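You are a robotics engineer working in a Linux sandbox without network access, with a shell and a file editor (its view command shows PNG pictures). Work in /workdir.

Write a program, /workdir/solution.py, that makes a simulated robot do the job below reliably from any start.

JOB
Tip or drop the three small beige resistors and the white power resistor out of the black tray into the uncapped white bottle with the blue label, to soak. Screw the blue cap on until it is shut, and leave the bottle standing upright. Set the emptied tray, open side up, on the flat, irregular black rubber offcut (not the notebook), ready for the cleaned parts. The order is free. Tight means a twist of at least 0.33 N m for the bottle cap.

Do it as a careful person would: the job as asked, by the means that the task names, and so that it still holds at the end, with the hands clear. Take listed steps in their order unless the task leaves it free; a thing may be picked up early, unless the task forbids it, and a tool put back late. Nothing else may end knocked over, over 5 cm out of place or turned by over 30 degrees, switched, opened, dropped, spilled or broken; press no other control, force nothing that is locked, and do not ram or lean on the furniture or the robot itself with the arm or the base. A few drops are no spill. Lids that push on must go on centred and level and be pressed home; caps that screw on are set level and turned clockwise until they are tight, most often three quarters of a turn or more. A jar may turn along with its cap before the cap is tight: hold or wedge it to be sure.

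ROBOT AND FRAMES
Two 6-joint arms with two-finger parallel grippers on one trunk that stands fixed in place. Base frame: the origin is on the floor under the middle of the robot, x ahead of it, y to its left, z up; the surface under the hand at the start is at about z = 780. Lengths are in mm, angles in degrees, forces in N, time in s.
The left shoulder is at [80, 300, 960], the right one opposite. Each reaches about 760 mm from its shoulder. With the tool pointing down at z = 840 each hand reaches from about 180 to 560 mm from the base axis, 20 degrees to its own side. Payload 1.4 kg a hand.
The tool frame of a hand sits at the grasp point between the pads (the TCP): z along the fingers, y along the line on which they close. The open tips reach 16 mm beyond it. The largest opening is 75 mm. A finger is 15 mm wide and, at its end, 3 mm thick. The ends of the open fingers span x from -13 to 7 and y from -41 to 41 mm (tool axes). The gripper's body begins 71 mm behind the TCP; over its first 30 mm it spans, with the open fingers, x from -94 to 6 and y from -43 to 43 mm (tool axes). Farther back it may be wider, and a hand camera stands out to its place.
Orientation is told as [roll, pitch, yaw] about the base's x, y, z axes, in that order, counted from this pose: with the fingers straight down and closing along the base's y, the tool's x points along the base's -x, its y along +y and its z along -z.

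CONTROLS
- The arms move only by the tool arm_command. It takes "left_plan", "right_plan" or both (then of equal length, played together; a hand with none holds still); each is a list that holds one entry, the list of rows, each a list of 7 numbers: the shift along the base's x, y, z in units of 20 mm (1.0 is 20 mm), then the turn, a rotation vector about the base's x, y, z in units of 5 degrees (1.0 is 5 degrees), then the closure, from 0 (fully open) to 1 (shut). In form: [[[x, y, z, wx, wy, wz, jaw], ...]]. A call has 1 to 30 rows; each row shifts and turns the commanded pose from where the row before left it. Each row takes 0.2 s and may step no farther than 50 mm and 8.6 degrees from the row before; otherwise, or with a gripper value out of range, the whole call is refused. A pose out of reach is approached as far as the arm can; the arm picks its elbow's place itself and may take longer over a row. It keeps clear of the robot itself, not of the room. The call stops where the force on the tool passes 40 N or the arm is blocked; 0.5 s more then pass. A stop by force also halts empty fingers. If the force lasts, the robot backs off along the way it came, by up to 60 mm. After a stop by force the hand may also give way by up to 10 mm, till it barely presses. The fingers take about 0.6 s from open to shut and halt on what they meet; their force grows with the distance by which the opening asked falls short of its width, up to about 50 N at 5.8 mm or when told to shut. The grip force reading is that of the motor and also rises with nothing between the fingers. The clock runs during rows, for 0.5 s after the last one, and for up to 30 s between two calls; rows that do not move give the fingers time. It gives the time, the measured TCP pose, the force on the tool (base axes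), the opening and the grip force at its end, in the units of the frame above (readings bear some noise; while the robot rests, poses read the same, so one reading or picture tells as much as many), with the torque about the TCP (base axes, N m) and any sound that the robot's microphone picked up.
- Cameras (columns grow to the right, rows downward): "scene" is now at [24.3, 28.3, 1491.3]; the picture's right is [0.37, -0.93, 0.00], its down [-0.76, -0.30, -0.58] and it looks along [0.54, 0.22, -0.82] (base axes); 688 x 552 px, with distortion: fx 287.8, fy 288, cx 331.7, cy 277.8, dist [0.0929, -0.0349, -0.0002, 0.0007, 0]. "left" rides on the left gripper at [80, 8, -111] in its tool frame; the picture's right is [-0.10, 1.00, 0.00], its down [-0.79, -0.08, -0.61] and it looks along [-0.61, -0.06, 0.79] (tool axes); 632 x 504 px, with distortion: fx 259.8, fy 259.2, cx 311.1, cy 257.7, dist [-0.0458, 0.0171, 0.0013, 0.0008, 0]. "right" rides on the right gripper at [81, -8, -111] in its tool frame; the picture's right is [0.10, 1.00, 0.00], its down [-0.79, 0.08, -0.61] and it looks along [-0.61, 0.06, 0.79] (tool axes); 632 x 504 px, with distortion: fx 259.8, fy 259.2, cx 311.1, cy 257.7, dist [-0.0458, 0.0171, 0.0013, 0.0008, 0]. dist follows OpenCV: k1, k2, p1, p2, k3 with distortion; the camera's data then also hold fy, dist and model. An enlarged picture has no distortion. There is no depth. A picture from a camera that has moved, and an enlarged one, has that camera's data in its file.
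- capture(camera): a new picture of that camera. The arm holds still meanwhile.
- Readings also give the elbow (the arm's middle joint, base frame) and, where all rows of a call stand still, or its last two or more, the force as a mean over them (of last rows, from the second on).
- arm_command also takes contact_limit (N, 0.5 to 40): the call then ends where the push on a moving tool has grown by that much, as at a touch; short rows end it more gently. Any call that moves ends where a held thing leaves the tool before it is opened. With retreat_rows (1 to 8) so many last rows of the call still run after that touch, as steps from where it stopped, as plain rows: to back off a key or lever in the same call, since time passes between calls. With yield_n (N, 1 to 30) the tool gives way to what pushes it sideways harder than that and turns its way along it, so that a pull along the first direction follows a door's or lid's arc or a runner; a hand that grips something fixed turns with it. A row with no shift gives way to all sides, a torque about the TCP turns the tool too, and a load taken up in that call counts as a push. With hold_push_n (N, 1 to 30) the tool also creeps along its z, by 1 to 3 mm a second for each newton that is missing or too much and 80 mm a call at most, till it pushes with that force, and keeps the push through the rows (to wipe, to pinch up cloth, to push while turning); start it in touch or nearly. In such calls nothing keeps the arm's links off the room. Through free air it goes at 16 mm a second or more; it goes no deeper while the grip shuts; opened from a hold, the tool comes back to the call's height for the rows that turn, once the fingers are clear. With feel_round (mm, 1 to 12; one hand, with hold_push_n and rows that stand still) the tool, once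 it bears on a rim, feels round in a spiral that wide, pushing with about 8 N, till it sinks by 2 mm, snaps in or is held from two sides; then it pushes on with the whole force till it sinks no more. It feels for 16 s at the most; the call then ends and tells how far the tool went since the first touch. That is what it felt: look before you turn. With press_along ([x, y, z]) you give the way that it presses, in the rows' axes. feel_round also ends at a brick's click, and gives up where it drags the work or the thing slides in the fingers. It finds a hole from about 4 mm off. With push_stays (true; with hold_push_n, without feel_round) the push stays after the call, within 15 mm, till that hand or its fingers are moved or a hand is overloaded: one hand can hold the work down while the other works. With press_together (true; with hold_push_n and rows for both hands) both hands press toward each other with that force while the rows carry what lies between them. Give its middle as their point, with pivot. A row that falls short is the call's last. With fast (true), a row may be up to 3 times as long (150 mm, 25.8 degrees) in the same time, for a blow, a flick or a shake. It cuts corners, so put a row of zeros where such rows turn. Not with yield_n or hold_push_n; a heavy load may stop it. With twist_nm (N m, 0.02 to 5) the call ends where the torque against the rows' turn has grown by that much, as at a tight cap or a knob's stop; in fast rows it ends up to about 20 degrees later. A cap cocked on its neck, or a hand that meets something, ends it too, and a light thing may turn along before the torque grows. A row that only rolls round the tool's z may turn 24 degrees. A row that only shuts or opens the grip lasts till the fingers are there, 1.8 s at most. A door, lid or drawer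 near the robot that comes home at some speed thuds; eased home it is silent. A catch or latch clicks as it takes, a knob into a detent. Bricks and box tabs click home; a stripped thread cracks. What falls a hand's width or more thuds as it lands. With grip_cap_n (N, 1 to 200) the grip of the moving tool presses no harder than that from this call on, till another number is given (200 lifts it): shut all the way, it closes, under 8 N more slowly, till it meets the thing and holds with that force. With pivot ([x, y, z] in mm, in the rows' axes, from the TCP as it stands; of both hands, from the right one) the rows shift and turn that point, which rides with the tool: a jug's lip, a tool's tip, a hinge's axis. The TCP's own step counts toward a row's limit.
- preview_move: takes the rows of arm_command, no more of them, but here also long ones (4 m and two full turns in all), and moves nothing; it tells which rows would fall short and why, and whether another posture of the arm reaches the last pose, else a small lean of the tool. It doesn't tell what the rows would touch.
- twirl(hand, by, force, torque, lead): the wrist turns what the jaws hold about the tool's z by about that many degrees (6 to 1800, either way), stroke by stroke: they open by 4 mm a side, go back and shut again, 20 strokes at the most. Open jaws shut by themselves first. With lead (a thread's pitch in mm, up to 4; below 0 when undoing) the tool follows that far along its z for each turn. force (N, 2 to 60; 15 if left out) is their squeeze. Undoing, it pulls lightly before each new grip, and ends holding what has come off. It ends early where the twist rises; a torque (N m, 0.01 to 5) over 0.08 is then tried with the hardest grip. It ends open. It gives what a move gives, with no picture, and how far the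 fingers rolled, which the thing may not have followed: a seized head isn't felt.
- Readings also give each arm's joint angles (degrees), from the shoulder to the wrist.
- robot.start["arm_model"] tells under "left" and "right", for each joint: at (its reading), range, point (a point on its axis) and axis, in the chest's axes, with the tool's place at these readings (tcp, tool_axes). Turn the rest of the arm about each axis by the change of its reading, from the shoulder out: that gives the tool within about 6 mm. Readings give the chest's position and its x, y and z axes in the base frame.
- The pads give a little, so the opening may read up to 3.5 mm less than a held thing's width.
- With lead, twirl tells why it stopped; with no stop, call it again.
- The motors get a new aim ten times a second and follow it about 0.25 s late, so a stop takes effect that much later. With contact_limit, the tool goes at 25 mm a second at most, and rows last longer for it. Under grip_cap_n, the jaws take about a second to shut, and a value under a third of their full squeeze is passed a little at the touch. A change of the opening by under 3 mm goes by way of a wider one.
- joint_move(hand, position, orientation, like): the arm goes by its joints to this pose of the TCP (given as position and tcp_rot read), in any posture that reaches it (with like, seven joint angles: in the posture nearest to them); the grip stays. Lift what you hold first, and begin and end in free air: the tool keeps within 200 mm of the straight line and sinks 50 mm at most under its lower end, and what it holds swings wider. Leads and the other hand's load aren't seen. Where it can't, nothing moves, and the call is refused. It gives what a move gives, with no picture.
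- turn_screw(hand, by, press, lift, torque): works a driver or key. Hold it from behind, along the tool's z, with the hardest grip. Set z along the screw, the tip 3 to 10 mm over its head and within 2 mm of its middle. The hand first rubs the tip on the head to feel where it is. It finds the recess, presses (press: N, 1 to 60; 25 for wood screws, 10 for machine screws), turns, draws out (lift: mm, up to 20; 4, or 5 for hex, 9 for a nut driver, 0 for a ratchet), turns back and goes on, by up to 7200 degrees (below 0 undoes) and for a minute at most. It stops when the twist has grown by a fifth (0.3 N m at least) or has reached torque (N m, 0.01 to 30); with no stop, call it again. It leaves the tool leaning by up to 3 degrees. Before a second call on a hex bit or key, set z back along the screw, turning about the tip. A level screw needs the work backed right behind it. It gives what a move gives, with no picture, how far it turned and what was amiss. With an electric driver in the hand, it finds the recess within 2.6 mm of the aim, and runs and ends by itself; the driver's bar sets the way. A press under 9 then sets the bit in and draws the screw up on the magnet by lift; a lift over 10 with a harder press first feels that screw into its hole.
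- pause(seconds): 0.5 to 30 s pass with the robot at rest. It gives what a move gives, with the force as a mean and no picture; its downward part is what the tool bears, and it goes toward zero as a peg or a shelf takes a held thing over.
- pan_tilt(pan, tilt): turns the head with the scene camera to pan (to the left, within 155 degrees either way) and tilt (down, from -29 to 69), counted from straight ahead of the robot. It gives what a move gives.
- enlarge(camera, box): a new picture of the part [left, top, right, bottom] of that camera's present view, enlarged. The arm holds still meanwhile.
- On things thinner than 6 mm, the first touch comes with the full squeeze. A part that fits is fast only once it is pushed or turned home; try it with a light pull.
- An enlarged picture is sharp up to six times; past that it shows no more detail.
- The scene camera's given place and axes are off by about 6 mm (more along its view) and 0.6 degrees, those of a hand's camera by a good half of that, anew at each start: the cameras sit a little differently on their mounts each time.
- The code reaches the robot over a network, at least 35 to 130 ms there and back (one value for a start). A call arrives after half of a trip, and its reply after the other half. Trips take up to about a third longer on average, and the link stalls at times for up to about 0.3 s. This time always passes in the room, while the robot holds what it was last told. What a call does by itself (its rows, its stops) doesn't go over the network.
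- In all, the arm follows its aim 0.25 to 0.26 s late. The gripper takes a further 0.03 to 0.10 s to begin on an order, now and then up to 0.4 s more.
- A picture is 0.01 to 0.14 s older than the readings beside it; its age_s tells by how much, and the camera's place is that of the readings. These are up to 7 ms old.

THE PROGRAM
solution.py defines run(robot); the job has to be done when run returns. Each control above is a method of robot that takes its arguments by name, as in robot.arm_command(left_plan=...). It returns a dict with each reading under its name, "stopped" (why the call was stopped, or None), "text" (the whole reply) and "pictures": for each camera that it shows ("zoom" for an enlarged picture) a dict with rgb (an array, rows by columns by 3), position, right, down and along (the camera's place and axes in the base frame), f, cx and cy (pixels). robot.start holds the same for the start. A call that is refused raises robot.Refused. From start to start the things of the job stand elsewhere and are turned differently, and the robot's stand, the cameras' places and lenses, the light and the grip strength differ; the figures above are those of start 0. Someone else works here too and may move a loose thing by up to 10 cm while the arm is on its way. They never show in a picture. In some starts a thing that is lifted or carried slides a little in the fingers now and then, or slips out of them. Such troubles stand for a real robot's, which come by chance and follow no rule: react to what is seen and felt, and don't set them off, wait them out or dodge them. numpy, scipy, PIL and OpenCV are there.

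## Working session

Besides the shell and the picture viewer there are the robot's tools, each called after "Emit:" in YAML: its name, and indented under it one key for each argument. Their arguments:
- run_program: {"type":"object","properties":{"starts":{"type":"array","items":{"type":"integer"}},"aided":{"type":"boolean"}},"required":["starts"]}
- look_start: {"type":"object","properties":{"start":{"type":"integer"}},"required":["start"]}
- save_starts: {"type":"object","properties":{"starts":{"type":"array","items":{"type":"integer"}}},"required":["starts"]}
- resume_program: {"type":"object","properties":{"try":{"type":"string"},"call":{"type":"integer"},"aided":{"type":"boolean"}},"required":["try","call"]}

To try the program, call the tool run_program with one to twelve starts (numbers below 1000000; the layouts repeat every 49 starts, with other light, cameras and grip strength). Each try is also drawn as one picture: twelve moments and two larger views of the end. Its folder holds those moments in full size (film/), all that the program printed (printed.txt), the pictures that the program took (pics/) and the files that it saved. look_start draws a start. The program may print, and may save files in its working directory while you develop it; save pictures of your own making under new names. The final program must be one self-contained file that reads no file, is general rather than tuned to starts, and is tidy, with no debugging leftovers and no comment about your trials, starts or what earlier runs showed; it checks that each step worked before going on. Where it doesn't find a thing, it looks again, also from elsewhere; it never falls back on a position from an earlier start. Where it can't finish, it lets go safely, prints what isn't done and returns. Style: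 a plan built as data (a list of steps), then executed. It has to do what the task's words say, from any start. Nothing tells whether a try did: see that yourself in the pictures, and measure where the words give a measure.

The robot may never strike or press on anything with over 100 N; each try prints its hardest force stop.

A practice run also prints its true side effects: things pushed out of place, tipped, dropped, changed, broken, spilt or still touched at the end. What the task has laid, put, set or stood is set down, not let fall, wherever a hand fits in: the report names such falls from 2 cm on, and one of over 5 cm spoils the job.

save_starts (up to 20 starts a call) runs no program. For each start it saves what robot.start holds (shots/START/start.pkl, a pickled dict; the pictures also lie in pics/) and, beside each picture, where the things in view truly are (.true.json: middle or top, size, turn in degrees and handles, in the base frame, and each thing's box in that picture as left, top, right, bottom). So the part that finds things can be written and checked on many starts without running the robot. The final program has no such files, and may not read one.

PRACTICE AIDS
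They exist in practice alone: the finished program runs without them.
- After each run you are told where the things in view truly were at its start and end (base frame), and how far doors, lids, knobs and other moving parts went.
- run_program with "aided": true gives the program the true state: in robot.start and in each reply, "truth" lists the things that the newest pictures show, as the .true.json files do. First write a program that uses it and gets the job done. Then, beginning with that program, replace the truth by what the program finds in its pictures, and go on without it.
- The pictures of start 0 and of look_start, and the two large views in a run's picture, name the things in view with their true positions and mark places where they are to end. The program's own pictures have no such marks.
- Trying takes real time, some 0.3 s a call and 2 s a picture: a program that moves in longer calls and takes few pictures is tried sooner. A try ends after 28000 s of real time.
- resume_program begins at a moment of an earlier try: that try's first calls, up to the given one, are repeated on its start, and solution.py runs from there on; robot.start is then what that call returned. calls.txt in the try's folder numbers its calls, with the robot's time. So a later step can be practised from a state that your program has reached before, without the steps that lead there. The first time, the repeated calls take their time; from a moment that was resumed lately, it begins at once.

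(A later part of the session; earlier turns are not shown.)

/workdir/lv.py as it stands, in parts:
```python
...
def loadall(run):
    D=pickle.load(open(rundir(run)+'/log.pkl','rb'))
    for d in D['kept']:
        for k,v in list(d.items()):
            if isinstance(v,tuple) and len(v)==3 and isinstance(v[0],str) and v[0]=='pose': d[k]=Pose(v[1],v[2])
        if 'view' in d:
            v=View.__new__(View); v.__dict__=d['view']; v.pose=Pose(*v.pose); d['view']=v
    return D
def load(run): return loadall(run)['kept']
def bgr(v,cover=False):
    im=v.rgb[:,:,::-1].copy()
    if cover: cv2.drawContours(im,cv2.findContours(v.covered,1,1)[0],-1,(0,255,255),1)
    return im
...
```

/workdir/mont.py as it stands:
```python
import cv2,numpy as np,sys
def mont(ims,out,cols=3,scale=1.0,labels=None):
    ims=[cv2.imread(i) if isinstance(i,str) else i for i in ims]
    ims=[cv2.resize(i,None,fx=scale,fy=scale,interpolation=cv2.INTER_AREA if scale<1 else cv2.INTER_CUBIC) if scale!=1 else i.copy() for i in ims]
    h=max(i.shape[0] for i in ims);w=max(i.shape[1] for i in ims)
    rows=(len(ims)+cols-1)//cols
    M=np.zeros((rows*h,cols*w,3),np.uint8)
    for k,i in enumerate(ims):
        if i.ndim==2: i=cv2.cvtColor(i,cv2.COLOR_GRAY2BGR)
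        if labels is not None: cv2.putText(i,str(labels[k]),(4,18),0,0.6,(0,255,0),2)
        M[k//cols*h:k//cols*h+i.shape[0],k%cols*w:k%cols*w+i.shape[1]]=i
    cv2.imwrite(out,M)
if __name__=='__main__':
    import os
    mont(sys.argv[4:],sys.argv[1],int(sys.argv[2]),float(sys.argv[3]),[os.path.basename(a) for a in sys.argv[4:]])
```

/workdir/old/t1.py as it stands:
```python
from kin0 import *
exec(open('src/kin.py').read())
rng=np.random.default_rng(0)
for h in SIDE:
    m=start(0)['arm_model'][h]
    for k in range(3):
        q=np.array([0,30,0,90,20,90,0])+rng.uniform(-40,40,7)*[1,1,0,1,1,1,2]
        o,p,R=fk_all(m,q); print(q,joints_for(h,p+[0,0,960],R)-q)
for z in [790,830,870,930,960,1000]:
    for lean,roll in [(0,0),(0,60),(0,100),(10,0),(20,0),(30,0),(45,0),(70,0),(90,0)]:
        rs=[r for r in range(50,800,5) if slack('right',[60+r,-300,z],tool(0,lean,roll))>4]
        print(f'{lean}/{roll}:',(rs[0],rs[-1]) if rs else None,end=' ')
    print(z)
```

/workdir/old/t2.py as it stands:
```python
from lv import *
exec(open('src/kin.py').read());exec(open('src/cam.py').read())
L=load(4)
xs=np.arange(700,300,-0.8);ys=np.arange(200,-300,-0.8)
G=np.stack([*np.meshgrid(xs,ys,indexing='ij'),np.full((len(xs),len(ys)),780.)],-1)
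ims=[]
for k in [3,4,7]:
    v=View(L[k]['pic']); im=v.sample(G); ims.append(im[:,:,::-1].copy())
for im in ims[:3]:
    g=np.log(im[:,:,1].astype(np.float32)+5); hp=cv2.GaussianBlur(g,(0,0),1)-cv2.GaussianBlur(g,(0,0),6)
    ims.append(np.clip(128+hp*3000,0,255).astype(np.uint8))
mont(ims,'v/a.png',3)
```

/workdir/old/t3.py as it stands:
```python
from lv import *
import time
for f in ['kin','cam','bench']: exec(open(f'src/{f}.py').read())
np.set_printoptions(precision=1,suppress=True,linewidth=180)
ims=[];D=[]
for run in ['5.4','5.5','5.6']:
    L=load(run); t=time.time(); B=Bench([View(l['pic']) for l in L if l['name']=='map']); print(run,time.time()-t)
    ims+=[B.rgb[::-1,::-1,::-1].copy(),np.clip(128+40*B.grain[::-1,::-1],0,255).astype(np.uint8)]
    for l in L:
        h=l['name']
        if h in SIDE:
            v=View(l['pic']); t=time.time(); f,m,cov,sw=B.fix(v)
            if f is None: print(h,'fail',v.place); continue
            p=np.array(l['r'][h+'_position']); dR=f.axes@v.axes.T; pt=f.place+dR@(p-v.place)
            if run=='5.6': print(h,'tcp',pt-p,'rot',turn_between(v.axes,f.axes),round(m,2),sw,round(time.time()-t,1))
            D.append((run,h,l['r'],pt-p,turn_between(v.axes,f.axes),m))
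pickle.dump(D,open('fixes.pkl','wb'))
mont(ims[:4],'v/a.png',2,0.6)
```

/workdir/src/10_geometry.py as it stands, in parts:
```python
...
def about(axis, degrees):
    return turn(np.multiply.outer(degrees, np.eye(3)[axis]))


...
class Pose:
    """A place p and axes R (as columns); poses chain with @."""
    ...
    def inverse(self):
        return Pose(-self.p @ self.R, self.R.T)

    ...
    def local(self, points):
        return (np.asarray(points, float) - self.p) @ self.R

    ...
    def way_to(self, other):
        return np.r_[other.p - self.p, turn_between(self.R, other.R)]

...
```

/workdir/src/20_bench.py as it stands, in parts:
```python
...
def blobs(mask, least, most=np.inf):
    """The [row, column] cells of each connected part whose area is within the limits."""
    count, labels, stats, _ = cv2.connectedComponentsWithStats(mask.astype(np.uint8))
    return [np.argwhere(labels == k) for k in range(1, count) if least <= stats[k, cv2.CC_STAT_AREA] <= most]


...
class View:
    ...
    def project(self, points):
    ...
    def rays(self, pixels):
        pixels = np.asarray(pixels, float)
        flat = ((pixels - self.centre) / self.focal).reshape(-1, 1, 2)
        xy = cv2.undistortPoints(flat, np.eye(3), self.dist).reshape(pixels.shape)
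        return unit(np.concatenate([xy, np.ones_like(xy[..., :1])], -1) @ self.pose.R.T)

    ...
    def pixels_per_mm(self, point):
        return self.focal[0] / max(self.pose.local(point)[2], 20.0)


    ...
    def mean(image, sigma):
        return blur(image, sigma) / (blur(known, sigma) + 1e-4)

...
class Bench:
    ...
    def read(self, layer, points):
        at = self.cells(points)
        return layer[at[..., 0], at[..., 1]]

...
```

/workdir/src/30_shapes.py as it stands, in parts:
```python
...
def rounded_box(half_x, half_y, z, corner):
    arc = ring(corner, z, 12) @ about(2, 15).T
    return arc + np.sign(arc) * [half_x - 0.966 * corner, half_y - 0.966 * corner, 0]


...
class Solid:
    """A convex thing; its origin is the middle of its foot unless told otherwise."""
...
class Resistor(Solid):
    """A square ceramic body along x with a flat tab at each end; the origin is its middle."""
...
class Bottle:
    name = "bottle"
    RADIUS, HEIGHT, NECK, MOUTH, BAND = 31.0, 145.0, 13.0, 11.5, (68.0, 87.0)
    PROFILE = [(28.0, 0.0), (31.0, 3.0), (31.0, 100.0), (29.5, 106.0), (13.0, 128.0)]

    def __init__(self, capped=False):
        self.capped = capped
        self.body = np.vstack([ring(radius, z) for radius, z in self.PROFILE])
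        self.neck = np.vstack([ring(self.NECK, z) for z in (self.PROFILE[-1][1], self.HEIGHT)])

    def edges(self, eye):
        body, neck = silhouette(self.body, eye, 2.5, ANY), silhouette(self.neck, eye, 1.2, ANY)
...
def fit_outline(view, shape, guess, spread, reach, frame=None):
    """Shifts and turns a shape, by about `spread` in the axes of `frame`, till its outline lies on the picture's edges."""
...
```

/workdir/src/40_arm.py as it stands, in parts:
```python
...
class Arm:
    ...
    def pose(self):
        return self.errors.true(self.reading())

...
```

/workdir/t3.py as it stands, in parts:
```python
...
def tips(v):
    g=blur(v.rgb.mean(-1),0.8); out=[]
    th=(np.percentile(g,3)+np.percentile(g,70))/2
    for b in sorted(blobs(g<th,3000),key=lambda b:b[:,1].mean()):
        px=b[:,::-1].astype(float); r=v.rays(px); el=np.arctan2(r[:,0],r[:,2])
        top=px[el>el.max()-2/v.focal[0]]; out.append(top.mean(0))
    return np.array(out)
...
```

```bash
cd /workdir && cat src/40_arm.py src/x5.py src/dev.py lv.py tr.py t3.py
```

```text
# ---------------------------------------------------------------- the robot

FULL_OPENING = 75.0
TIP_Z = 16.0
TIP_CORNER = np.array([1.5, 1.3, TIP_Z])  # a fingertip's foremost point in its camera; y counts from the pad
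FINGER = np.array([[x, y, z] for z, xs, ys in [(17.5, (3.5, -9), (-0.3, 4.5)), (0, (8, -14), (-0.3, 9)),
                                               (-58, (9, -84), (-0.3, 31))] for x in xs for y in ys])
GRIPPER_BODY = np.array([[x, y, z] for x in (8, -96) for y in (-70, 70) for z in (-54, -101)])
FINGER_BALLS = np.array([[-3, 2, 9, 7], [-4, 3, -5, 10], [-8, 5, -22, 15], [-12, 12, -45, 20],
                         [-35, 8, -38, 16], [-62, 12, -60, 22], [-35, 12, -62, 22]], float)
HAND_BALLS = np.array([[-18, 25, -84, 27], [-18, -25, -84, 27], [-70, 25, -84, 27], [-70, -25, -84, 27],
                       [-48, 0, -120, 40], [-44, 0, -166, 42], [-90, 0, -166, 40],
                       [88, 0, -120, 26], [50, 0, -125, 14], [15, 0, -125, 14]], float)


def balls_at(hand, q, opening):
    """Balls that fill the fingers (first), the hand and the arm: centres for each posture, and radii."""
    links = links_at(hand, np.atleast_2d(q))
    finger = FINGER_BALLS + [0, opening / 2, 0, 0]
    balls = np.vstack([finger, finger * [1, -1, 1, 1], HAND_BALLS])
    on_hand = links.p[:, None] + balls[:, :3] @ links.R.transpose(0, 2, 1)
    on_arm = np.stack([links.pitch + share * (links.elbow - links.pitch) for share in np.linspace(0, 1, 5)], 1)
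    return np.concatenate([on_hand, on_arm], 1), np.r_[balls[:, 3], [55.0] * 5]


class Rig:
    """The robot with its latest readings and its head camera."""

    def __init__(self, robot):
        self.robot = robot
        self.state = dict(robot.start)
        self.lenses = {name: View(picture) for name, picture in robot.start.get("pictures", {}).items()}

    def call(self, control, **arguments):
        try:
            reply = getattr(self.robot, control)(**arguments)
        except self.robot.Refused as refusal:
            raise Failed(f"{control} was refused: {refusal}") from refusal
        self.state.update(reply)
        return reply

    def wait(self, seconds):
        return self.call("pause", seconds=seconds)

    def capture(self, camera):
        self.lenses[camera] = View(self.call("capture", camera=camera)["pictures"][camera])
        return self.lenses[camera]

    def enlarge(self, camera, middle, times):
        size = self.lenses[camera].size
        half = size / times / 2
        middle = np.clip(middle, half, size - half)
        box = [int(edge) for edge in np.r_[middle - half, middle + half]]
        return View(self.call("enlarge", camera=camera, box=box)["pictures"]["zoom"])


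class Arm:
    """One arm, moved in true poses; `aim` is its commanded pose as the robot itself reckons it."""

    def __init__(self, rig, name):
        self.rig, self.name = rig, name
        self.errors = ArmErrors(name)
        self.aim = self.reading()
        self.opening = min(self.width(), FULL_OPENING)
        self.mount = None

    def reads(self, what):
        return np.array(self.rig.state[f"{self.name}_{what}"], float)

    def reading(self):
        turned = Rotation.from_euler("xyz", self.reads("tcp_rot"), degrees=True).as_matrix()
        return Pose(self.reads("position"), turned @ TOOL_DOWN)

    def pose(self):
        return self.errors.true(self.reading())

    def posture(self):
        return joints_for(self.name, self.aim)

    def width(self):
        return float(self.reads("gripper_width"))

    def slack(self, *poses):
        """The least angle that any joint has left at these poses."""
        return min(joint_slack(self.errors.joints(pose, rounds=0)) for pose in poses)

    def play(self, aims, **options):
        """Runs a row for each aim; tells why the robot stopped early, or None."""
        closure = float(np.clip(1 - self.opening / FULL_OPENING, 0, 1))
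        for first in range(0, len(aims), 30):
            rows = []
            for aim in aims[first:first + 30]:
                rows.append([*(self.aim.way_to(aim) / np.repeat([20, 5], 3)).tolist(), closure])
                self.aim = aim
            reply = self.rig.call("arm_command", **{f"{self.name}_plan": [rows]}, **options)
            why = reply["stopped"] or ("out of reach" if "out of reach" in reply["text"] else None)
            if why:
                self.aim = self.reading()
                return why
        return None

    def line(self, pose, step=15.0, swing=5.0, **options):
        goal = pose_at(self.name, self.errors.joints(pose))
        way = self.aim.way_to(goal)
        count = int(max(np.linalg.norm(way[:3]) / step, np.linalg.norm(way[3:]) / swing)) + 1
        return self.play([self.aim.part_way(goal, (k + 1) / count) for k in range(count)], **options)

    def go(self, pose, **options):
        why = self.line(pose, **options)
        if why:
            raise Failed(f"the {self.name} hand was stopped: {why}")

    def sweep(self, postures, step=36.0):
        """Moves through joint postures, easing in and out."""
        corners = [self.posture(), *postures]
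        q = np.vstack([np.linspace(a, b, 40) for a, b in zip(corners, corners[1:])])
        links = links_at(self.name, q)
        rows = np.max([np.linalg.norm(np.diff(links.p, axis=0), axis=1) / step,
                       np.linalg.norm(turn_between(links.R[:-1], links.R[1:]), axis=1) / 7.5,
                       abs(np.diff(q, axis=0)).max(1) / 8.0], 0)
        along = np.r_[0, np.cumsum(rows + 1e-9)]
        count = int(along[-1]) + 5
        pace = np.minimum(1, np.minimum(np.arange(1, count + 1), np.arange(count, 0, -1)) / 5)
        marks = np.cumsum(pace) / pace.sum() * along[-1]
        why = self.play([pose_at(self.name, at) for at in np.array([np.interp(marks, along, j) for j in q.T]).T])
        if why:
            raise Failed(f"the {self.name} hand was stopped: {why}")

    def settle(self, pose, within=0.7, tries=5):
        """Leans the command against the joints' friction until the tool is at the pose."""
        for _ in range(tries):
            way = self.pose().way_to(pose)
            note("   settle", way)
            if np.linalg.norm(way[:3]) < within and np.linalg.norm(way[3:]) < 0.8:
                break
            way = np.clip(0.9 * way, -5, 5)
            self.play([self.aim.moved(way[:3], way[3:])])

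    def jaws(self, opening, **options):
        self.opening = opening
        self.play([self.aim], **options)

    def seen(self, view):
        """A picture of this hand's camera, put at its true pose and with the gripper marked."""
        on_tool = view.placed(self.mount)
        finger = FINGER + [0, self.width() / 2, 0]
        parts = [hull_mask(view.rgb.shape, on_tool.project(part)) for part in (finger, finger * [1, -1, 1], GRIPPER_BODY)]
        on_tool.covered = np.any(parts, 0).astype(np.uint8)
        return on_tool.placed(self.pose() @ self.mount)

    def close_up(self, point, times):
        lens = self.rig.lenses[self.name].placed(self.pose() @ self.mount)
        return self.seen(self.rig.enlarge(self.name, lens.project(point), times))


def run(robot):
    rig=Rig(robot); A={h:Arm(rig,h) for h in SIDE}
    T={t['name']:t for t in robot.start['truth']}
    rig.call('pan_tilt',pan=-10,tilt=60)
    for h,a in A.items():
        a.go(a.pose().raised(95)); a.sweep([[a.posture()[0],0,85,60,90,0],[-95,-10,90,40,90,0]])
    S=keep('scene',rig.capture('scene'))
    tiles=[keep('map',rig.enlarge('scene',S.project([px,py,780]),4.6)) for px in [430,660] for py in [-330,0,330]]
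    for n in ['alcohol bottle','screw tray','bottle cap','antistatic rubber offcut']:
        keep(n,rig.enlarge('scene',S.project(T[n]['centre']),6))
    B=Bench(tiles)
    def look(a,name):
        rig.wait(0.8); v=rig.capture(a.name)
        if a.mount is None: a.mount=a.reading().inverse()@v.pose
        note('mount',(a.reading().inverse()@v.pose).p)
        v=a.seen(v); f=B.fix(v,45,[[0,0,s] for s in (0,3.5,-3.5,7,-7)])
        if f is not None:
            note('fix',a.pose().way_to(f.pose@a.mount.inverse())); a.errors.learn(a.reading(),f.pose@a.mount.inverse())
        keep(name,f or v,tool=a.pose(),fixed=f is not None)
    for h,a in A.items():
        a.sweep([[0,-10,90,30,90,0]]); rig.wait(1); v=rig.capture(h); a.mount=a.reading().inverse()@v.pose
        for w in [20,45,75]:
            a.jaws(w); rig.wait(.5); keep('tips',a.close_up(a.pose().at([0,0,10]),3),tool=a.pose(),width=a.width(),hand=h)
        def to(p,head,lean): a.sweep([a.errors.joints(Pose(p,tool(head,lean)))])
        if h=='right':
            c=np.array(T['screw tray']['centre']); az=bearing(c-arm_base(h))
            for d,hd,l in [([-60,-40,130],0,10),([-30,-20,50],-40,10),([-30,-20,40],60,10),([20,0,40],0,25)]:
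                to(c+d,az+hd,l); look(a,'tray'); keep('trayz',a.close_up(c,2),tool=a.pose())
            to(c+[0,0,150],az,40)
            b=np.array(T['alcohol bottle']['centre']);b[2]=925; az=bearing(b-arm_base(h))
            for back,up in [(150,30),(120,-25),(45,-25),(45,25),(0,25)]:
                P=Pose(b-toward(az)*back+UP*up,tool(az,90)); a.sweep([a.errors.joints(P)]); a.settle(P); rig.wait(.8)
                keep('side',a.seen(rig.capture(h)),tool=a.pose()); keep('sidez',a.close_up(b-[0,0,30],2.2),tool=a.pose())
            to([400,-200,1000],10,40)
        else:
            b=np.array(T['alcohol bottle']['centre']);b[2]=925; az=bearing(b-arm_base(h))
            to(b+[-50,0,60],az,10); look(a,'top')
            to(b+[0,0,50],az,15); look(a,'top'); keep('topz',a.close_up(b-[0,0,30],2.5),tool=a.pose())
        a.sweep([[a.posture()[0],0,85,60,90,0],[-95,-10,90,40,90,0]])
import pickle, time as _time
np.set_printoptions(precision=1, suppress=True, linewidth=200)
Pose.__repr__ = lambda s: f"<{s.p} x{s.R[:,0].round(2).tolist()} z{s.R[:,2].round(2).tolist()}>"
_LOG = []
_KEPT = []
def note(*a):
    with open('say.txt', 'a') as f: print(f"[{len(_LOG)}]", *[round(float(x), 2) if isinstance(x, (float, np.floating)) else x for x in a], file=f)
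def keep(name, view=None, **extra):
    d = dict(name=name, call=len(_LOG))
    if view is not None: d['view'] = dict(view.__dict__, pose=(view.pose.p, view.pose.R))
    d.update({k: (('pose', v.p, v.R) if isinstance(v, Pose) else v) for k, v in extra.items()})
    _KEPT.append(d)
    return view
class Logged:
    def __init__(s, robot): s._r = robot; s.start = robot.start; s.Refused = robot.Refused
    def __getattr__(s, name):
        def f(**kw):
            r = getattr(s._r, name)(**kw)
            _LOG.append((name, kw, {k: v for k, v in r.items() if k != 'pictures'}))
            if name not in ('capture', 'enlarge'):
                extra = [l for l in r['text'].split('\n') if not l.startswith(('left_', 'right_', 'chest', 'head', 'time', 'left joints', 'right joints'))]
                if extra or r['stopped']: note('  >>', name, r['stopped'], extra)
            return r
        return f
_run = run
def run(robot):
    try: _run(Logged(robot))
    finally: pickle.dump(dict(log=_LOG, kept=_KEPT, truth=robot.start.get('truth')), open('log.pkl', 'wb'))
import pickle,sys,glob,cv2,os,time
from mont import mont
for _f in sorted(glob.glob('/workdir/src/[1-8]*.py')): exec(compile(open(_f).read(),_f,'exec'))
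np.set_printoptions(precision=2,suppress=True,linewidth=200)
Pose.__repr__ = lambda s: f"<{s.p.round(1)} x{s.R[:,0].round(2).tolist()} z{s.R[:,2].round(2).tolist()}>"
VERB=[False]
def note(*a):
    if VERB[0]: print(*a)
def keep(n,v=None,**k): return v
def rundir(run):
    a=str(run).split('.'); return glob.glob(f'/workdir/runs/{int(a[0]):03d}_'+(f'start{a[1]}' if len(a)>1 else '*'))[0]
def loadall(run):
    D=pickle.load(open(rundir(run)+'/log.pkl','rb'))
    for d in D['kept']:
        for k,v in list(d.items()):
            if isinstance(v,tuple) and len(v)==3 and isinstance(v[0],str) and v[0]=='pose': d[k]=Pose(v[1],v[2])
        if 'view' in d:
            v=View.__new__(View); v.__dict__=d['view']; v.pose=Pose(*v.pose); d['view']=v
    return D
def load(run): return loadall(run)['kept']
def bgr(v,cover=False):
    im=v.rgb[:,:,::-1].copy()
    if cover: cv2.drawContours(im,cv2.findContours(v.covered,1,1)[0],-1,(0,255,255),1)
    return im
if __name__=='__main__':
    L=load(sys.argv[1])
    if len(sys.argv)==2: print(' '.join(f"{i}:{l['name']}" for i,l in enumerate(L)))
    else:
        ks=[int(k) for k in sys.argv[4:]]; ims=[]
        for k in ks:
            im=bgr(L[k]['view'],True)
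            for p in L[k].get('marks',[]): cv2.circle(im,tuple(np.rint(p).astype(int).tolist()),1,(0,0,255),-1)
            ims.append(im)
        mont(ims,'v/a.png',int(sys.argv[2]),float(sys.argv[3]),[f"{k} {L[k]['name']}" for k in ks])
import json,glob,pickle
def truth(s):
    T={}
    for c in ['scene','left','right']:
        for t in json.load(open(f'/workdir/shots/{s}/pics/000_{c}.true.json'))['things']:
            T.setdefault((t['name'],tuple(t['centre'])),t)
    return list(T.values())
def start(s): return pickle.load(open(f'/workdir/shots/{s}/start.pkl','rb'))
from lv import *
def tips(v):
    g=blur(v.rgb.mean(-1),0.8); out=[]
    th=(np.percentile(g,3)+np.percentile(g,70))/2
    for b in sorted(blobs(g<th,3000),key=lambda b:b[:,1].mean()):
        px=b[:,::-1].astype(float); r=v.rays(px); el=np.arctan2(r[:,0],r[:,2])
        top=px[el>el.max()-2/v.focal[0]]; out.append(top.mean(0))
    return np.array(out)
ims=[]
for run in ['7.0','7.16']:
  for h in SIDE:
    rows=[]
    for l in load(run):
        if l['name']=='tips' and l['hand']==h:
            v=l['view'].placed(l['tool'].inverse()@l['view'].pose); t=tips(v); r=v.rays(t); r=r/r[:,2:]
            rows.append([l['width'],r[1,1]-r[0,1],*r.mean(0)[:2],r[1,0]-r[0,0]])
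            if l['width']<25 and run=='7.0':
                im=bgr(v)
                for p in t: cv2.circle(im,tuple(np.rint(p).astype(int).tolist()),1,(0,0,255),-1)
                ims.append(im[200:400,180:450])
    rows=np.array(rows); d,b=np.polyfit(rows[:,1],rows[:,0],1)
    print(run,h,'depth',d,'tip y',-b/2,'tip by nominal',v.pose.p+np.r_[rows[:,2:4].mean(0),1]*d,rows[:,0],rows[:,0]-d*rows[:,1]-b,rows[:,3]*d)
mont(ims,'v/a.png',2,2)
from tr import start
for h in SIDE:
    A=[]
    for s in range(39):
        d=start(s);v=View(d['pictures'][h]);P=Pose(d[h+'_position'],Rotation.from_euler('xyz',d[h+'_tcp_rot'],degrees=True).as_matrix()@TOOL_DOWN)
        v=v.placed(P.inverse()@v.pose);g=v.rgb.mean(-1);o=[]
        for y in(-39,39):
            c=v.project([2,y,16]).astype(int);w=g[c[1]-25:c[1]+25,c[0]-20:c[0]+20]
            if w[:8].min()<110: break
            b=np.argwhere(w<110);t=b[b[:,0]<=b[:,0].min()].mean(0)[::-1]+c-[20,25];o.append(t)
        if len(o)==2:
            r=v.rays(np.array(o));X=v.pose.p+r/r[:,2:]*(16-v.pose.p[2]);A.append([*X.mean(0)[:2],X[1,1]-X[0,1]])
    print(h,len(A),np.median(A,0),np.mean(A,0),np.std(A,0))
```

```bash
cd /workdir && python lv.py 7.0 && python lv.py 7.0 3 0.8 11 12 13 20 21 29 && cat runs/007_start0/say.txt | head -50
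```

```text
0:scene 1:map 2:map 3:map 4:map 5:map 6:map 7:alcohol bottle 8:screw tray 9:bottle cap 10:antistatic rubber offcut 11:tips 12:tips 13:tips 14:top 15:top 16:topz 17:tips 18:tips 19:tips 20:tray 21:trayz 22:tray 23:trayz 24:tray 25:trayz 26:tray 27:trayz 28:side 29:sidez 30:side 31:sidez 32:side 33:sidez 34:side 35:sidez 36:side 37:sidez
[31] mount [  80.2    8.7 -111.4]
[31]    match 0.67 [0, 0, 0]
[31] fix [-2.9  5.7 -0.9  1.6  0.4  0.6]
[34] mount [  80.3    8.7 -110.8]
[34]    match 0.64 [0, 0, 0]
[34] fix [-0.4 -2.7 -0.3  0.1 -0.1 -0.2]
[51] mount [  80.    -8.  -110.9]
[51]    match 0.86 [0, 0, 0]
[51] fix [ 0.9  5.3 -0.3 -0.5  0.5 -0.1]
[55] mount [  80.    -7.6 -111.2]
[55]    match 0.87 [0, 0, 0]
[55] fix [ 0.6  0.4  1.   0.1 -0.   0.3]
[59] mount [  80.3   -8.2 -110.8]
[59]    match 0.83 [0, 0, 0]
[59] fix [-2.   0.2 -0.3 -0.3 -0.1 -0.3]
[63] mount [  79.7   -8.  -110.9]
[63]    match 0.81 [0, 0, 0]
[63] fix [ 0.5  1.9 -0.2  0.1  0.1  0.5]
[66]    settle [-1.6 -0.9 -5.4 -0.2  0.   0.2]
[67]    settle [-0.3  0.3 -1.7 -0.3  0.1 -0. ]
[68]    settle [-0.6  0.   0.  -0.3  0.1  0.1]
[72]    settle [ 0.2  2.1 -1.1  0.3 -0.4  0.1]
[73]    settle [-0.2  0.1 -0.9  0.  -0.1  0.2]
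[74]    settle [-0.  -0.2  1.3 -0.2  0.1 -0. ]
[75]    settle [-0.3  0.   1.1 -0.2  0.1  0.1]
[76]    settle [-0.2 -0.1  1.  -0.2  0.1 -0. ]
[81]    settle [ 0.8  0.3 -6.7 -0.5  0.3 -0.1]
[82]    settle [-0.2  1.  -0.8  0.  -0.1 -0. ]
[83]    settle [-0.  -0.   0.   0.  -0.1 -0. ]
[87]    settle [-0.4  0.3  9.4  0.6 -0.7 -0.1]
[88]    settle [-0.2 -0.7  4.9  0.1 -0.1 -0.1]
[89]    settle [-0.5 -0.1 -2.4 -0.4  0.3  0.4]
[90]    settle [-0.5  0.1 -1.7 -0.2  0.  -0. ]
[91]    settle [ 0.1 -0.5 -1.5  0.   0.2 -0. ]
[96]    settle [ 0.3  0.5 -8.4 -0.5  0.5 -0. ]
[97]    settle [-0.   0.2 -2.6  0.  -0.1  0.1]
[98]    settle [ 0.3 -0.1  1.3  0.2 -0.2  0.1]
[99]    settle [-0.  -0.   1.3  0.1 -0.2 -0. ]
[100]    settle [-0.  -0.   1.1  0.1 -0.2 -0. ]
```

View /workdir/v/a.png

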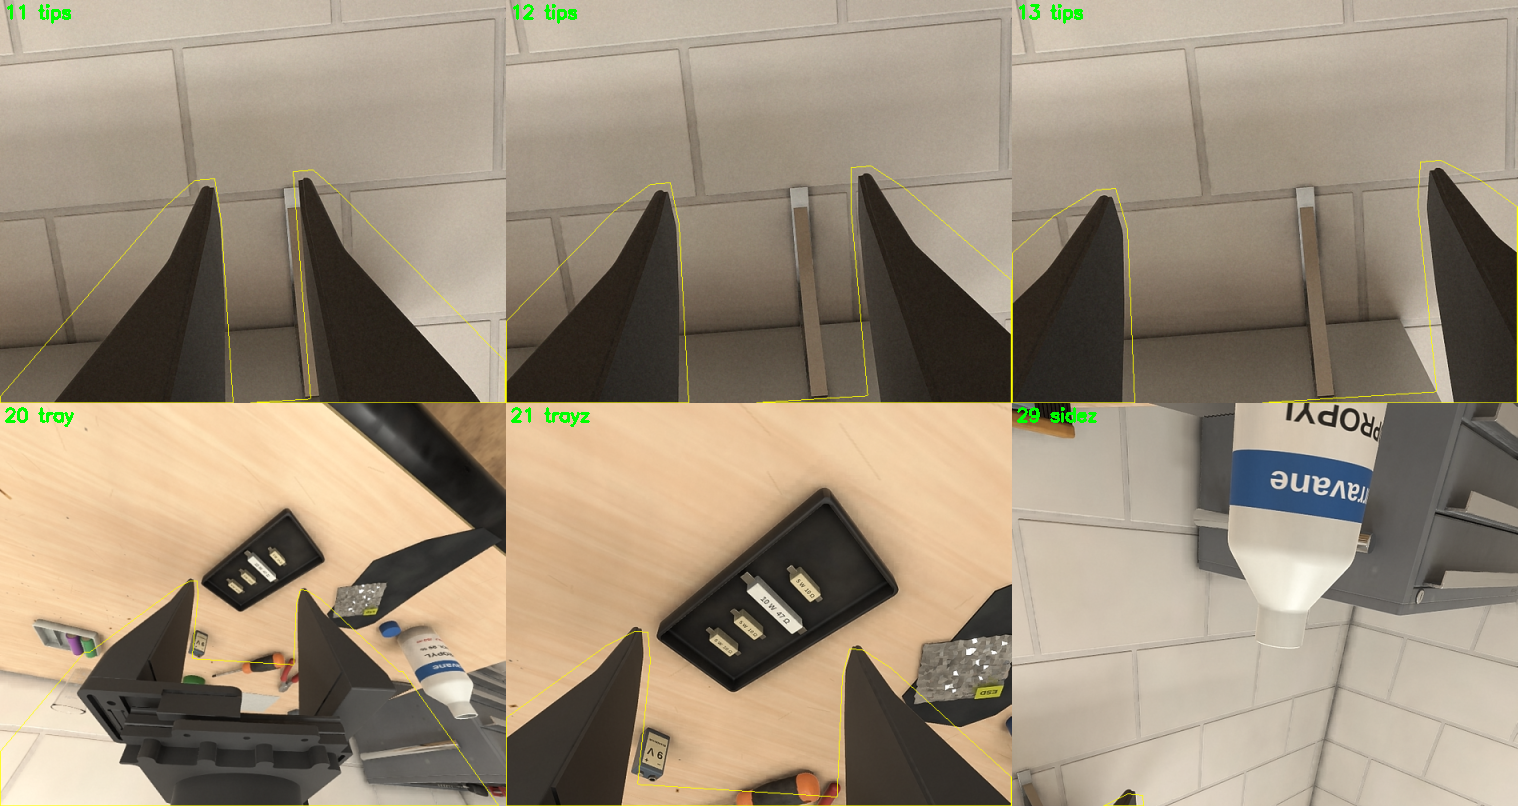

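View /workdir/start0/pics/000_scene.png

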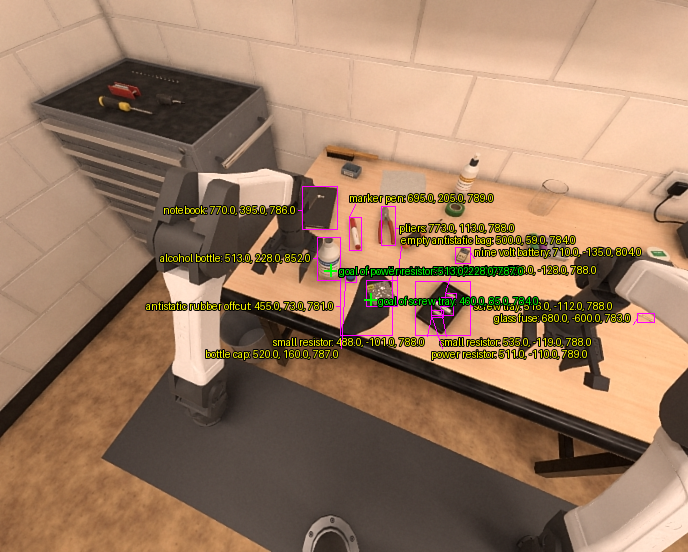

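```bash
cd /workdir && python - <<'E'
import re
s=open('t3.py').read()
s=s.replace("""    for b in sorted(blobs(g<th,3000),key=lambda b:b[:,1].mean()):
        px=b[:,::-1].astype(float); r=v.rays(px); el=np.arctan2(r[:,0],r[:,2])""","""    for sg in (-1,1):
        c=v.project([1.5,sg*(W/2+1.3),16]); m=np.zeros(g.shape,np.uint8); cv2.circle(m,tuple(c.astype(int).tolist()),45,1,-1)
        w=g[m>0]; th=(np.percentile(w,2)+np.percentile(w,60))/2
        b=max(blobs((g<th)&(m>0),50),key=len)
        px=b[:,::-1].astype(float); r=v.rays(px); el=np.arctan2(r[:,0],r[:,2])""").replace("def tips(v):","def tips(v,W):").replace("tips(v);","tips(v,l['width']);")
open('t3.py','w').write(s)
E
python t3.py
```

```text
7.0 left depth 122.44191775337258 tip y 1.798636215095308 tip by nominal [ 4.93  0.69 11.52] [19.7 44.7 74.8] [ 0.   -0.01  0.  ] [-7.81 -7.91 -7.79]
7.0 right depth 123.18390661094682 tip y 1.819045817309722 tip by nominal [ 7.58 -0.93 12.94] [20.4 45.4 75. ] [-0.05  0.09 -0.04] [6.81 6.8  6.8 ]
7.16 left depth 127.89684366422186 tip y 1.8808688394151754 tip by nominal [ 4.73 -1.87 17.14] [20.2 45.1 75. ] [ 0. -0.  0.] [-8.49 -8.58 -8.65]
7.16 right depth 115.57196026691557 tip y 1.7844555110031453 tip by nominal [11.98 -0.31  4.45] [20.1 45.1 75. ] [ 0.03 -0.06  0.03] [7.85 7.85 7.85]
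left 25 [ 4.83 -0.65 80.47] [ 5.01 -1.04 80.75] [2.5  2.55 4.18]
right 26 [ 6.21 -0.54 78.75] [ 5.36 -0.15 78.87] [2.91 1.65 2.16]
```

View /workdir/v/a.png

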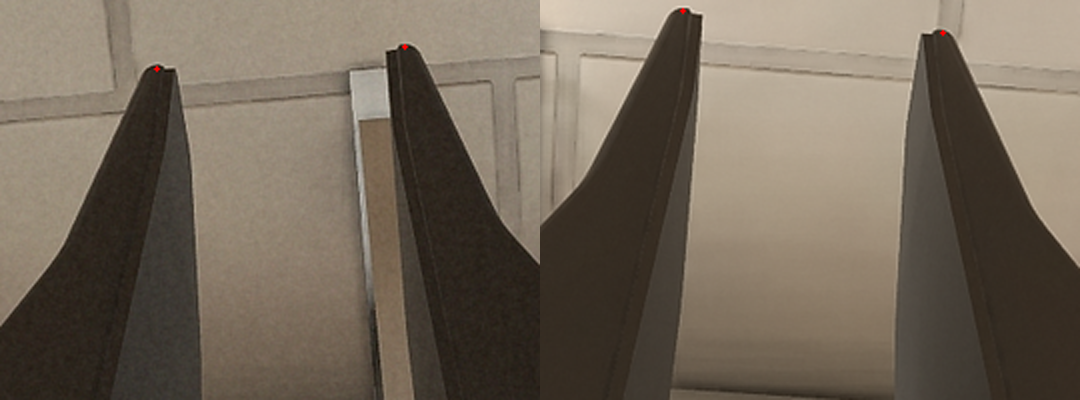

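```bash
cd /workdir && python - <<'E'
s=open('src/30_shapes.py').read()
s=s.replace("(68.0, 87.0)","(68.75, 87.0)").replace("[(28.0, 0.0), (31.0, 3.0), (31.0, 100.0), (29.5, 106.0), (13.0, 128.0)]","[(27.25, 0.0), (31.0, 3.0), (31.0, 99.5), (29.5, 107.25), (13.0, 128.25)]")
open('src/30_shapes.py','w').write(s)
E
cat t1.py t2.py; python - <<'E'
import sys; sys.path.insert(0,'/workdir')
from lv import *
ims=[]
for run,ks in [('7.0',[23,25]),('7.16',[23,27])]:
    L=load(run)
    for k in ks: ims.append(bgr(L[k]['view']))
mont(ims,'/workdir/v/a.png',2,1.2)
D=loadall('7.0')
for t in D['truth']:
    if 'resis' in t['name'] or 'tray' in t['name'] or 'cap' in t['name'] or 'alco' in t['name']: print(t)
E
```

```text
from lv import *
D=loadall('7.0');L=D['kept'];T={t['name']:t for t in D['truth']}
def g(n,z=780,dy=0): return Pose([*T[n]['centre'][:2],z],about(2,T[n]['yaw']+dy))
def draw(v,sh,f,crop=None):
    im=bgr(v); e=sh.edges(f.pose.local(v.pose.p)); px=v.project(f.pose.at(e.points))
    for p in px: cv2.circle(im,tuple(np.rint(p*16).astype(int).tolist()),10,(0,0,255),-1,cv2.LINE_AA,4)
    return im
if __name__=='__main__':
  ims=[]
  for k,sh,gs in [(7,BOTTLE,g('alcohol bottle')),(16,BOTTLE,g('alcohol bottle')),(33,BOTTLE,g('alcohol bottle')),(37,BOTTLE,g('alcohol bottle')),(8,TRAY,g('screw tray',dy=90)),(23,TRAY,g('screw tray',dy=90))]:
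    v=L[k]['view'];t=time.time();f=fit_outline(v,sh,gs,[10,10,8,1,1,3],14);print(k,f,time.time()-t); ims.append(draw(v,sh,f)[:,130:600])
  mont(ims,'v/a.png',3)
from lv import *
V=[]
for run in ['7.0','7.16']:
    D=loadall(run);T={t['name']:t for t in D['truth']}
    for l in D['kept']:
        if l['name'] in('alcohol bottle','topz','sidez'):
            v=l['view'];f=max([fit_outline(v,BOTTLE,Pose([*T['alcohol bottle']['centre'][:2],780+dz]),[10,10,8,1,1,.01],14) for dz in(-5,0,5)],key=lambda f:f.support)
            V.append([v,f.pose,l['name'],T['alcohol bottle']['centre']])
def mk(x):
    b=Bottle.__new__(Bottle);b.NECK,b.MOUTH=x[0],x[1];b.BAND=x[2],x[3]
    b.PROFILE=[(x[4],0),(31,3),(31,x[5]),(29.5,x[6]),(x[0],x[7])];b.__init__();return b
def cost(x,upd=False):
    b=mk(x);c=0
    for it in V:
        f=fit_outline(it[0],b,Pose(it[1].p),[10,10,10,1,1,.01],3.5);e,n,fo,st,m=fit_outline.last
        m=m/it[0].pixels_per_mm(it[1].at([0,0,100]));c+=np.mean(np.log(1+(m/.15)**2)[st>7])
        if upd: it[1]=f.pose;print(it[2],f.pose.at([0,0,145])-[*it[3][:2],925],np.degrees(f.pose.R[:2,2]),round(f.support,2))
    return c
x=np.array([13,11.5,68,87,28,100,106,128.]);c=cost(x)
for st in [1,1,.5,.25]:
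    for i in range(8):
        for s in(1,-1):
            while True:
                y=x.copy();y[i]+=s*st*(.3 if i<2 else 1);d=cost(y)
                if d>=c:break
                x,c=y,d
    print(x,c)
cost(x,True)
{'name': 'small resistor', 'centre': [558.0, -128.0, 788.0], 'size': [34.0, 9.0, 9.0], 'yaw': 69.0, 'tilt': 0, 'foot_top_z': [784.0, 793.0]}
{'name': 'alcohol bottle', 'centre': [513.0, 228.0, 852.0], 'size': [62.0, 62.0, 145.0], 'yaw': -81.0, 'tilt': 0, 'foot_top_z': [780.0, 925.0]}
{'name': 'small resistor', 'centre': [535.0, -119.0, 788.0], 'size': [34.0, 9.0, 9.0], 'yaw': 69.0, 'tilt': 0, 'foot_top_z': [784.0, 793.0]}
{'name': 'small resistor', 'centre': [488.0, -101.0, 788.0], 'size': [34.0, 9.0, 9.0], 'yaw': 69.0, 'tilt': 0, 'foot_top_z': [784.0, 793.0]}
{'name': 'power resistor', 'centre': [511.0, -110.0, 789.0], 'size': [64.0, 10.0, 10.0], 'yaw': 69.0, 'tilt': 0, 'foot_top_z': [784.0, 794.0]}
{'name': 'screw tray', 'centre': [516.0, -112.0, 788.0], 'size': [82.0, 150.0, 16.0], 'yaw': 69.0, 'tilt': 0, 'foot_top_z': [780.0, 796.0]}
{'name': 'bottle cap', 'centre': [520.0, 160.0, 787.0], 'size': [31.0, 31.0, 15.0], 'yaw': -90.0, 'tilt': 0, 'foot_top_z': [780.0, 795.0]}
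```

View /workdir/v/a.png

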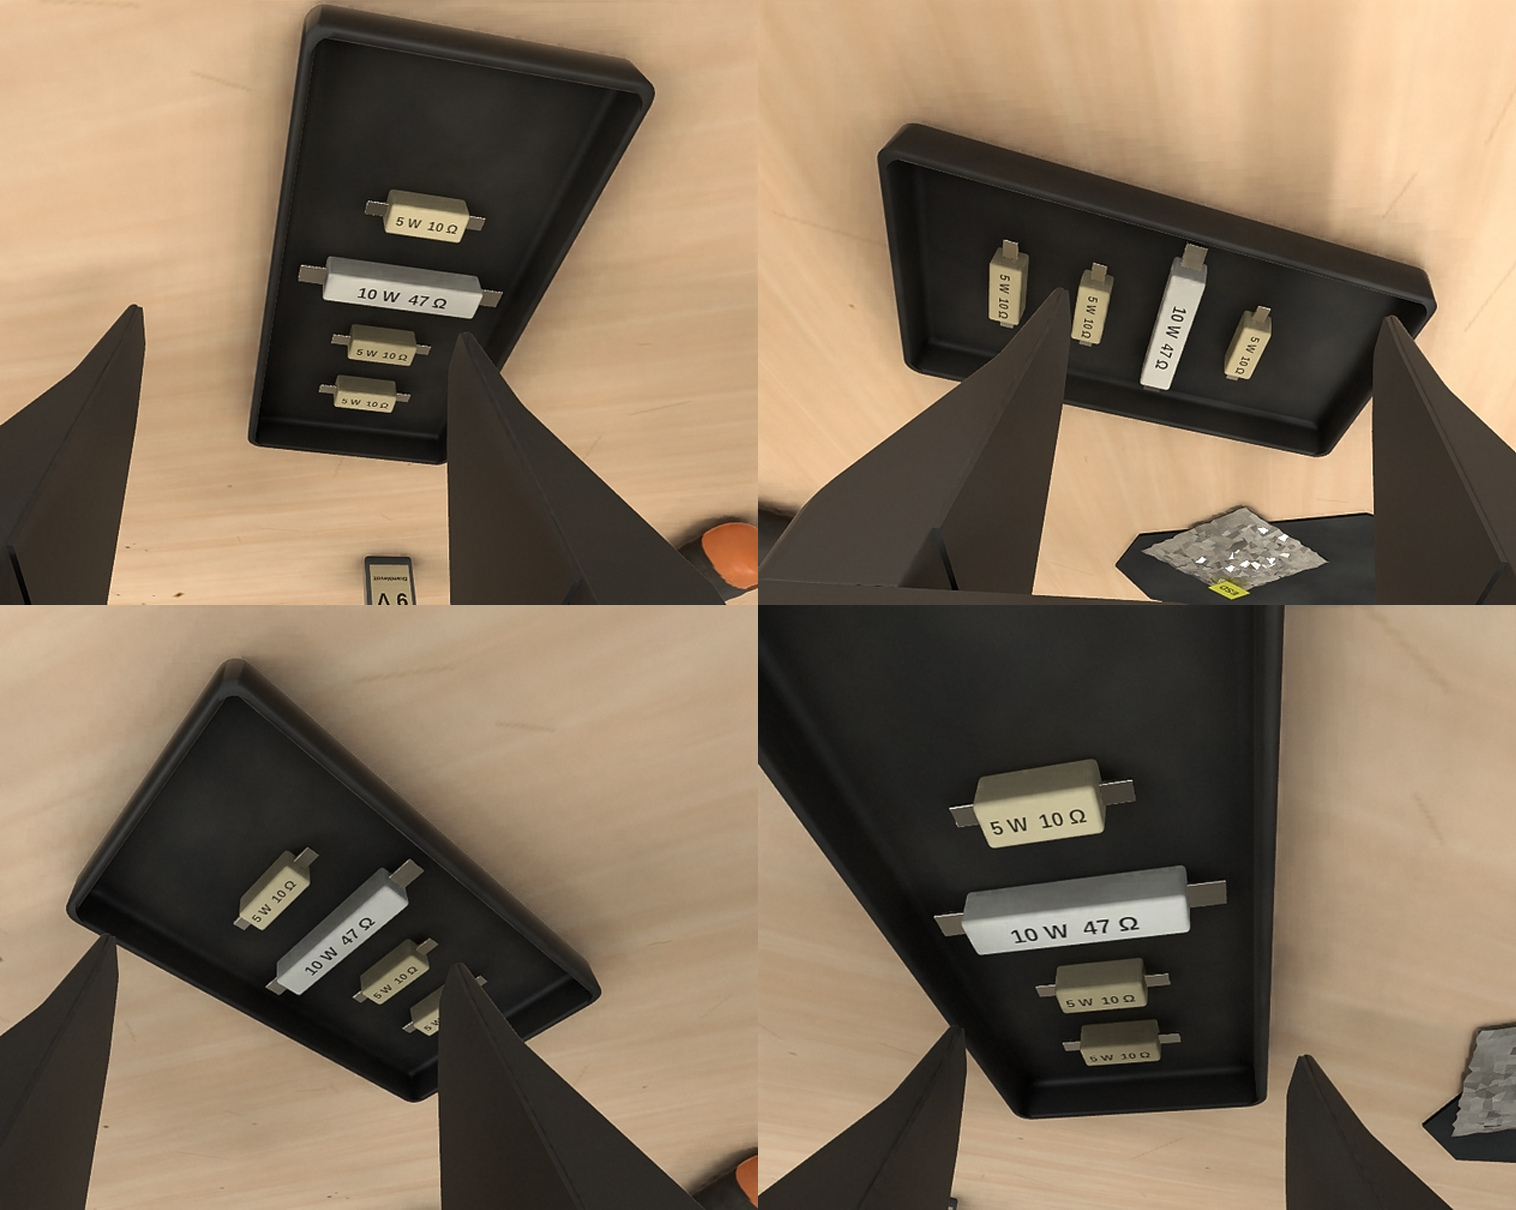

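```bash
cd /workdir && cat > t4.py <<'E'
from lv import *
V=[]
for run in ['7.0','7.16']:
    D=loadall(run);T={t['name']:t for t in D['truth']}
    g=Pose([*T['screw tray']['centre'][:2],780],about(2,T['screw tray']['yaw']+90))
    for l in D['kept']:
        if l['name'] in('screw tray','trayz'):
            v=l['view'];f=fit_outline(v,TRAY,g,[10,10,8,.5,.5,3],14)
            V.append([v,f.pose,l['name'],g,[(t,g.local(t['centre'])) for t in D['truth'] if 'resistor' in t['name']]])
def mk(x):
    return Solid('tray',[rounded_box(*(TRAY_HALF+[0,x[5]]-i),z,max(x[4]-i,.3)) for i,z in[(x[0],0),(0,x[1]),(0,16-x[3]),(x[2],16)]],2.5,DARK)
def cost(x,upd=False):
    b=mk(x);c=0
    for it in V:
        f=fit_outline(it[0],b,Pose(it[1].p,about(2,it[1].yaw)),[20,20,20,.3,.3,3],3.5);e,n,fo,st,m=fit_outline.last
        m=m/it[0].pixels_per_mm(it[1].p);c+=np.mean(np.log(1+(m/.15)**2)[st>7])
        if upd: it[1]=f.pose;print(it[2],it[3].way_to(f.pose),'scale',round((it[0].pose.p[2]-780)/(it[0].pose.p[2]-f.pose.p[2]),4),round(f.support,2))
    return c
def opt(cost,x,steps):
  c=cost(x)
  for st in steps:
    for i in range(len(x)):
        for s in(1,-1):
            while True:
                y=x.copy();y[i]+=s*st;d=cost(y)
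                if d>=c-1e-4:break
                x,c=y,d
    print(x,c)
  cost(x,True);return x
opt(cost,np.array([1,1,1,1,5,0.]),[1,.5,.25,.25,.1])
for name,body,side in [('small resistor',22,9),('power resistor',48,10)]:
    def mkr(x):
        r=Resistor(name,x[0],x[1],0)
        r.corners=np.vstack([rounded_box(x[1]/2-i,x[1]/2-i,s*(x[0]/2-x[2]+i),max(x[3]-i,.05))[:,[2,0,1]] for s in(-1,1) for i in(0,x[2])]); r.colour=BRIGHT;return r
    def cr(x,upd=False):
        b=mkr(x);c=0
        for it in V:
            if it[2]!='trayz':continue
            for t,l in it[4]:
                if t['name']!=name:continue
                g=it[1]@Pose([*l[:2],4+side/2],about(2,90))
                f=fit_outline(it[0],b,g,[3,3,.3,.1,.1,3],2);e,n,fo,st,m=fit_outline.last
                m=m/it[0].pixels_per_mm(g.p);c+=np.mean(np.log(1+(m/.15)**2)[st>7])
                if upd: print((g.inverse()@f.pose).p,round(f.support,2))
        return c
    opt(cr,np.array([body,side,.6,.8]),[.2,.1])
E
python t4.py
```

```text
[1. 2. 1. 1. 5. 0.] 1.1487022088175642
[1.  2.  1.  1.  5.5 0. ] 0.9658471586418957
[1.25 2.25 1.   1.   5.75 0.  ] 0.9159934615361162
[1.25 2.25 1.   1.   5.75 0.  ] 0.9159934615361162
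[1.25 2.25 1.   1.   5.65 0.  ] 0.8705948412598744
screw tray [ 1.41  5.48 -6.28  0.01 -0.06  0.82] scale 0.9912 1.0
trayz [-1.55  7.17 -2.19  0.03  0.04  0.72] scale 0.9908 1.0
trayz [-1.77  6.11 -1.39 -0.01 -0.02  0.78] scale 0.9913 1.0
trayz [-2.82  7.38 -1.26 -0.01 -0.01  0.79] scale 0.9915 1.0
trayz [-2.06  6.87 -1.1   0.02  0.02  0.84] scale 0.99 1.0
screw tray [-2.74 -7.8  14.33 -0.03 -0.03 -0.39] scale 1.0208 1.0
trayz [  3.8  -13.24   5.42  -0.01   0.02  -0.33] scale 1.0233 1.0
trayz [  4.56 -11.12   3.35   0.03   0.    -0.31] scale 1.0219 0.99
trayz [ 3.53 -7.83 -5.46 -0.01  0.   -0.35] scale 0.9646 0.87
trayz [  4.8  -11.91   2.36  -0.05   0.01  -0.47] scale 1.0218 1.0
[21.8  8.8  0.6  0.6] 6.895466199760139
[21.9  8.8  0.6  0.7] 6.395658901228031
[0.13 0.04 0.  ] 0.97
[ 0.35 -0.3  -0.  ] 0.97
[ 0.31 -0.07 -0.  ] 0.98
[ 0.3   0.13 -0.01] 0.96
[ 0.39 -0.22 -0.02] 0.97
[ 0.31  0.02 -0.  ] 0.99
[0.11 0.07 0.01] 0.98
[ 0.3  -0.19  0.  ] 1.0
[0.29 0.05 0.  ] 0.98
[ 0.17  0.12 -0.  ] 0.92
[ 0.34 -0.27 -0.  ] 0.95
[ 0.34 -0.02  0.02] 0.98
[ 0.37  0.23 -0.  ] 1.0
[ 0.53  0.23 -0.  ] 1.0
[-0.51 -0.1  -0.  ] 1.0
[0. 0. 0.] 0.0
[0.46 0.24 0.01] 0.97
[-0.59 -0.12  0.01] 0.97
[0. 0. 0.] 0.0
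[-0.96  1.52  0.02] 0.22
[-0.01 -0.34 -0.  ] 0.25
[0.35 0.36 0.  ] 0.93
[ 0.58  0.42 -0.03] 0.93
[-0.49  0.04  0.  ] 0.97
[47.6  9.8  0.2  0.8] 3.0028874933075786
[47.6  9.9  0.3  0.8] 2.2763989321226066
[0.2  0.27 0.  ] 0.97
[ 0.29  0.36 -0.01] 0.98
[ 0.01  0.33 -0.03] 0.77
[ 0.15  0.34 -0.03] 0.98
[ 0.12 -0.63  0.  ] 1.0
[ 0.08 -0.63  0.01] 0.98
[ 1.38 -2.1  -0.02] 0.26
[ 0.2  -0.38 -0.11] 0.97
```

```bash
cd /workdir && grep -v settle runs/007_start16/say.txt; python lv.py 7.16 3 0.8 24 25 37
```

```text
[31] mount [  79.9    6.9 -111.1]
[31]    match 0.72 [0, 0, 0]
[31] fix [ 4.5  1.7 12.2  2.3 -1.9 -2.2]
[34] mount [  80.1    6.8 -111. ]
[34]    match 0.7 [0, 0, 0]
[34] fix [ 0.4 -2.4 -0.7  0.   0.1 -0.2]
[51] mount [  80.7   -8.  -111.1]
[51]    match 0.86 [0, 0, 0]
[51] fix [ 11.  -14.   -1.9  -1.4   2.3  -1.6]
[55] mount [  80.9   -8.2 -110.9]
[55]    match 0.86 [0, 0, 0]
[55] fix [ 2.7 -2.  -1.9 -0.1 -0.   0. ]
[59] mount [  80.8   -7.5 -110.6]
[59]    match 0.81 [0, 0, 0]
[59] fix [ 0.4  3.9 -0.5 -0.2  0.1 -0. ]
[63] mount [  81.    -7.9 -111.1]
[63]    match 0.82 [0, 0, 0]
[63] fix [ 2.7  3.6 -1.2  0.   0.1  0.3]
```

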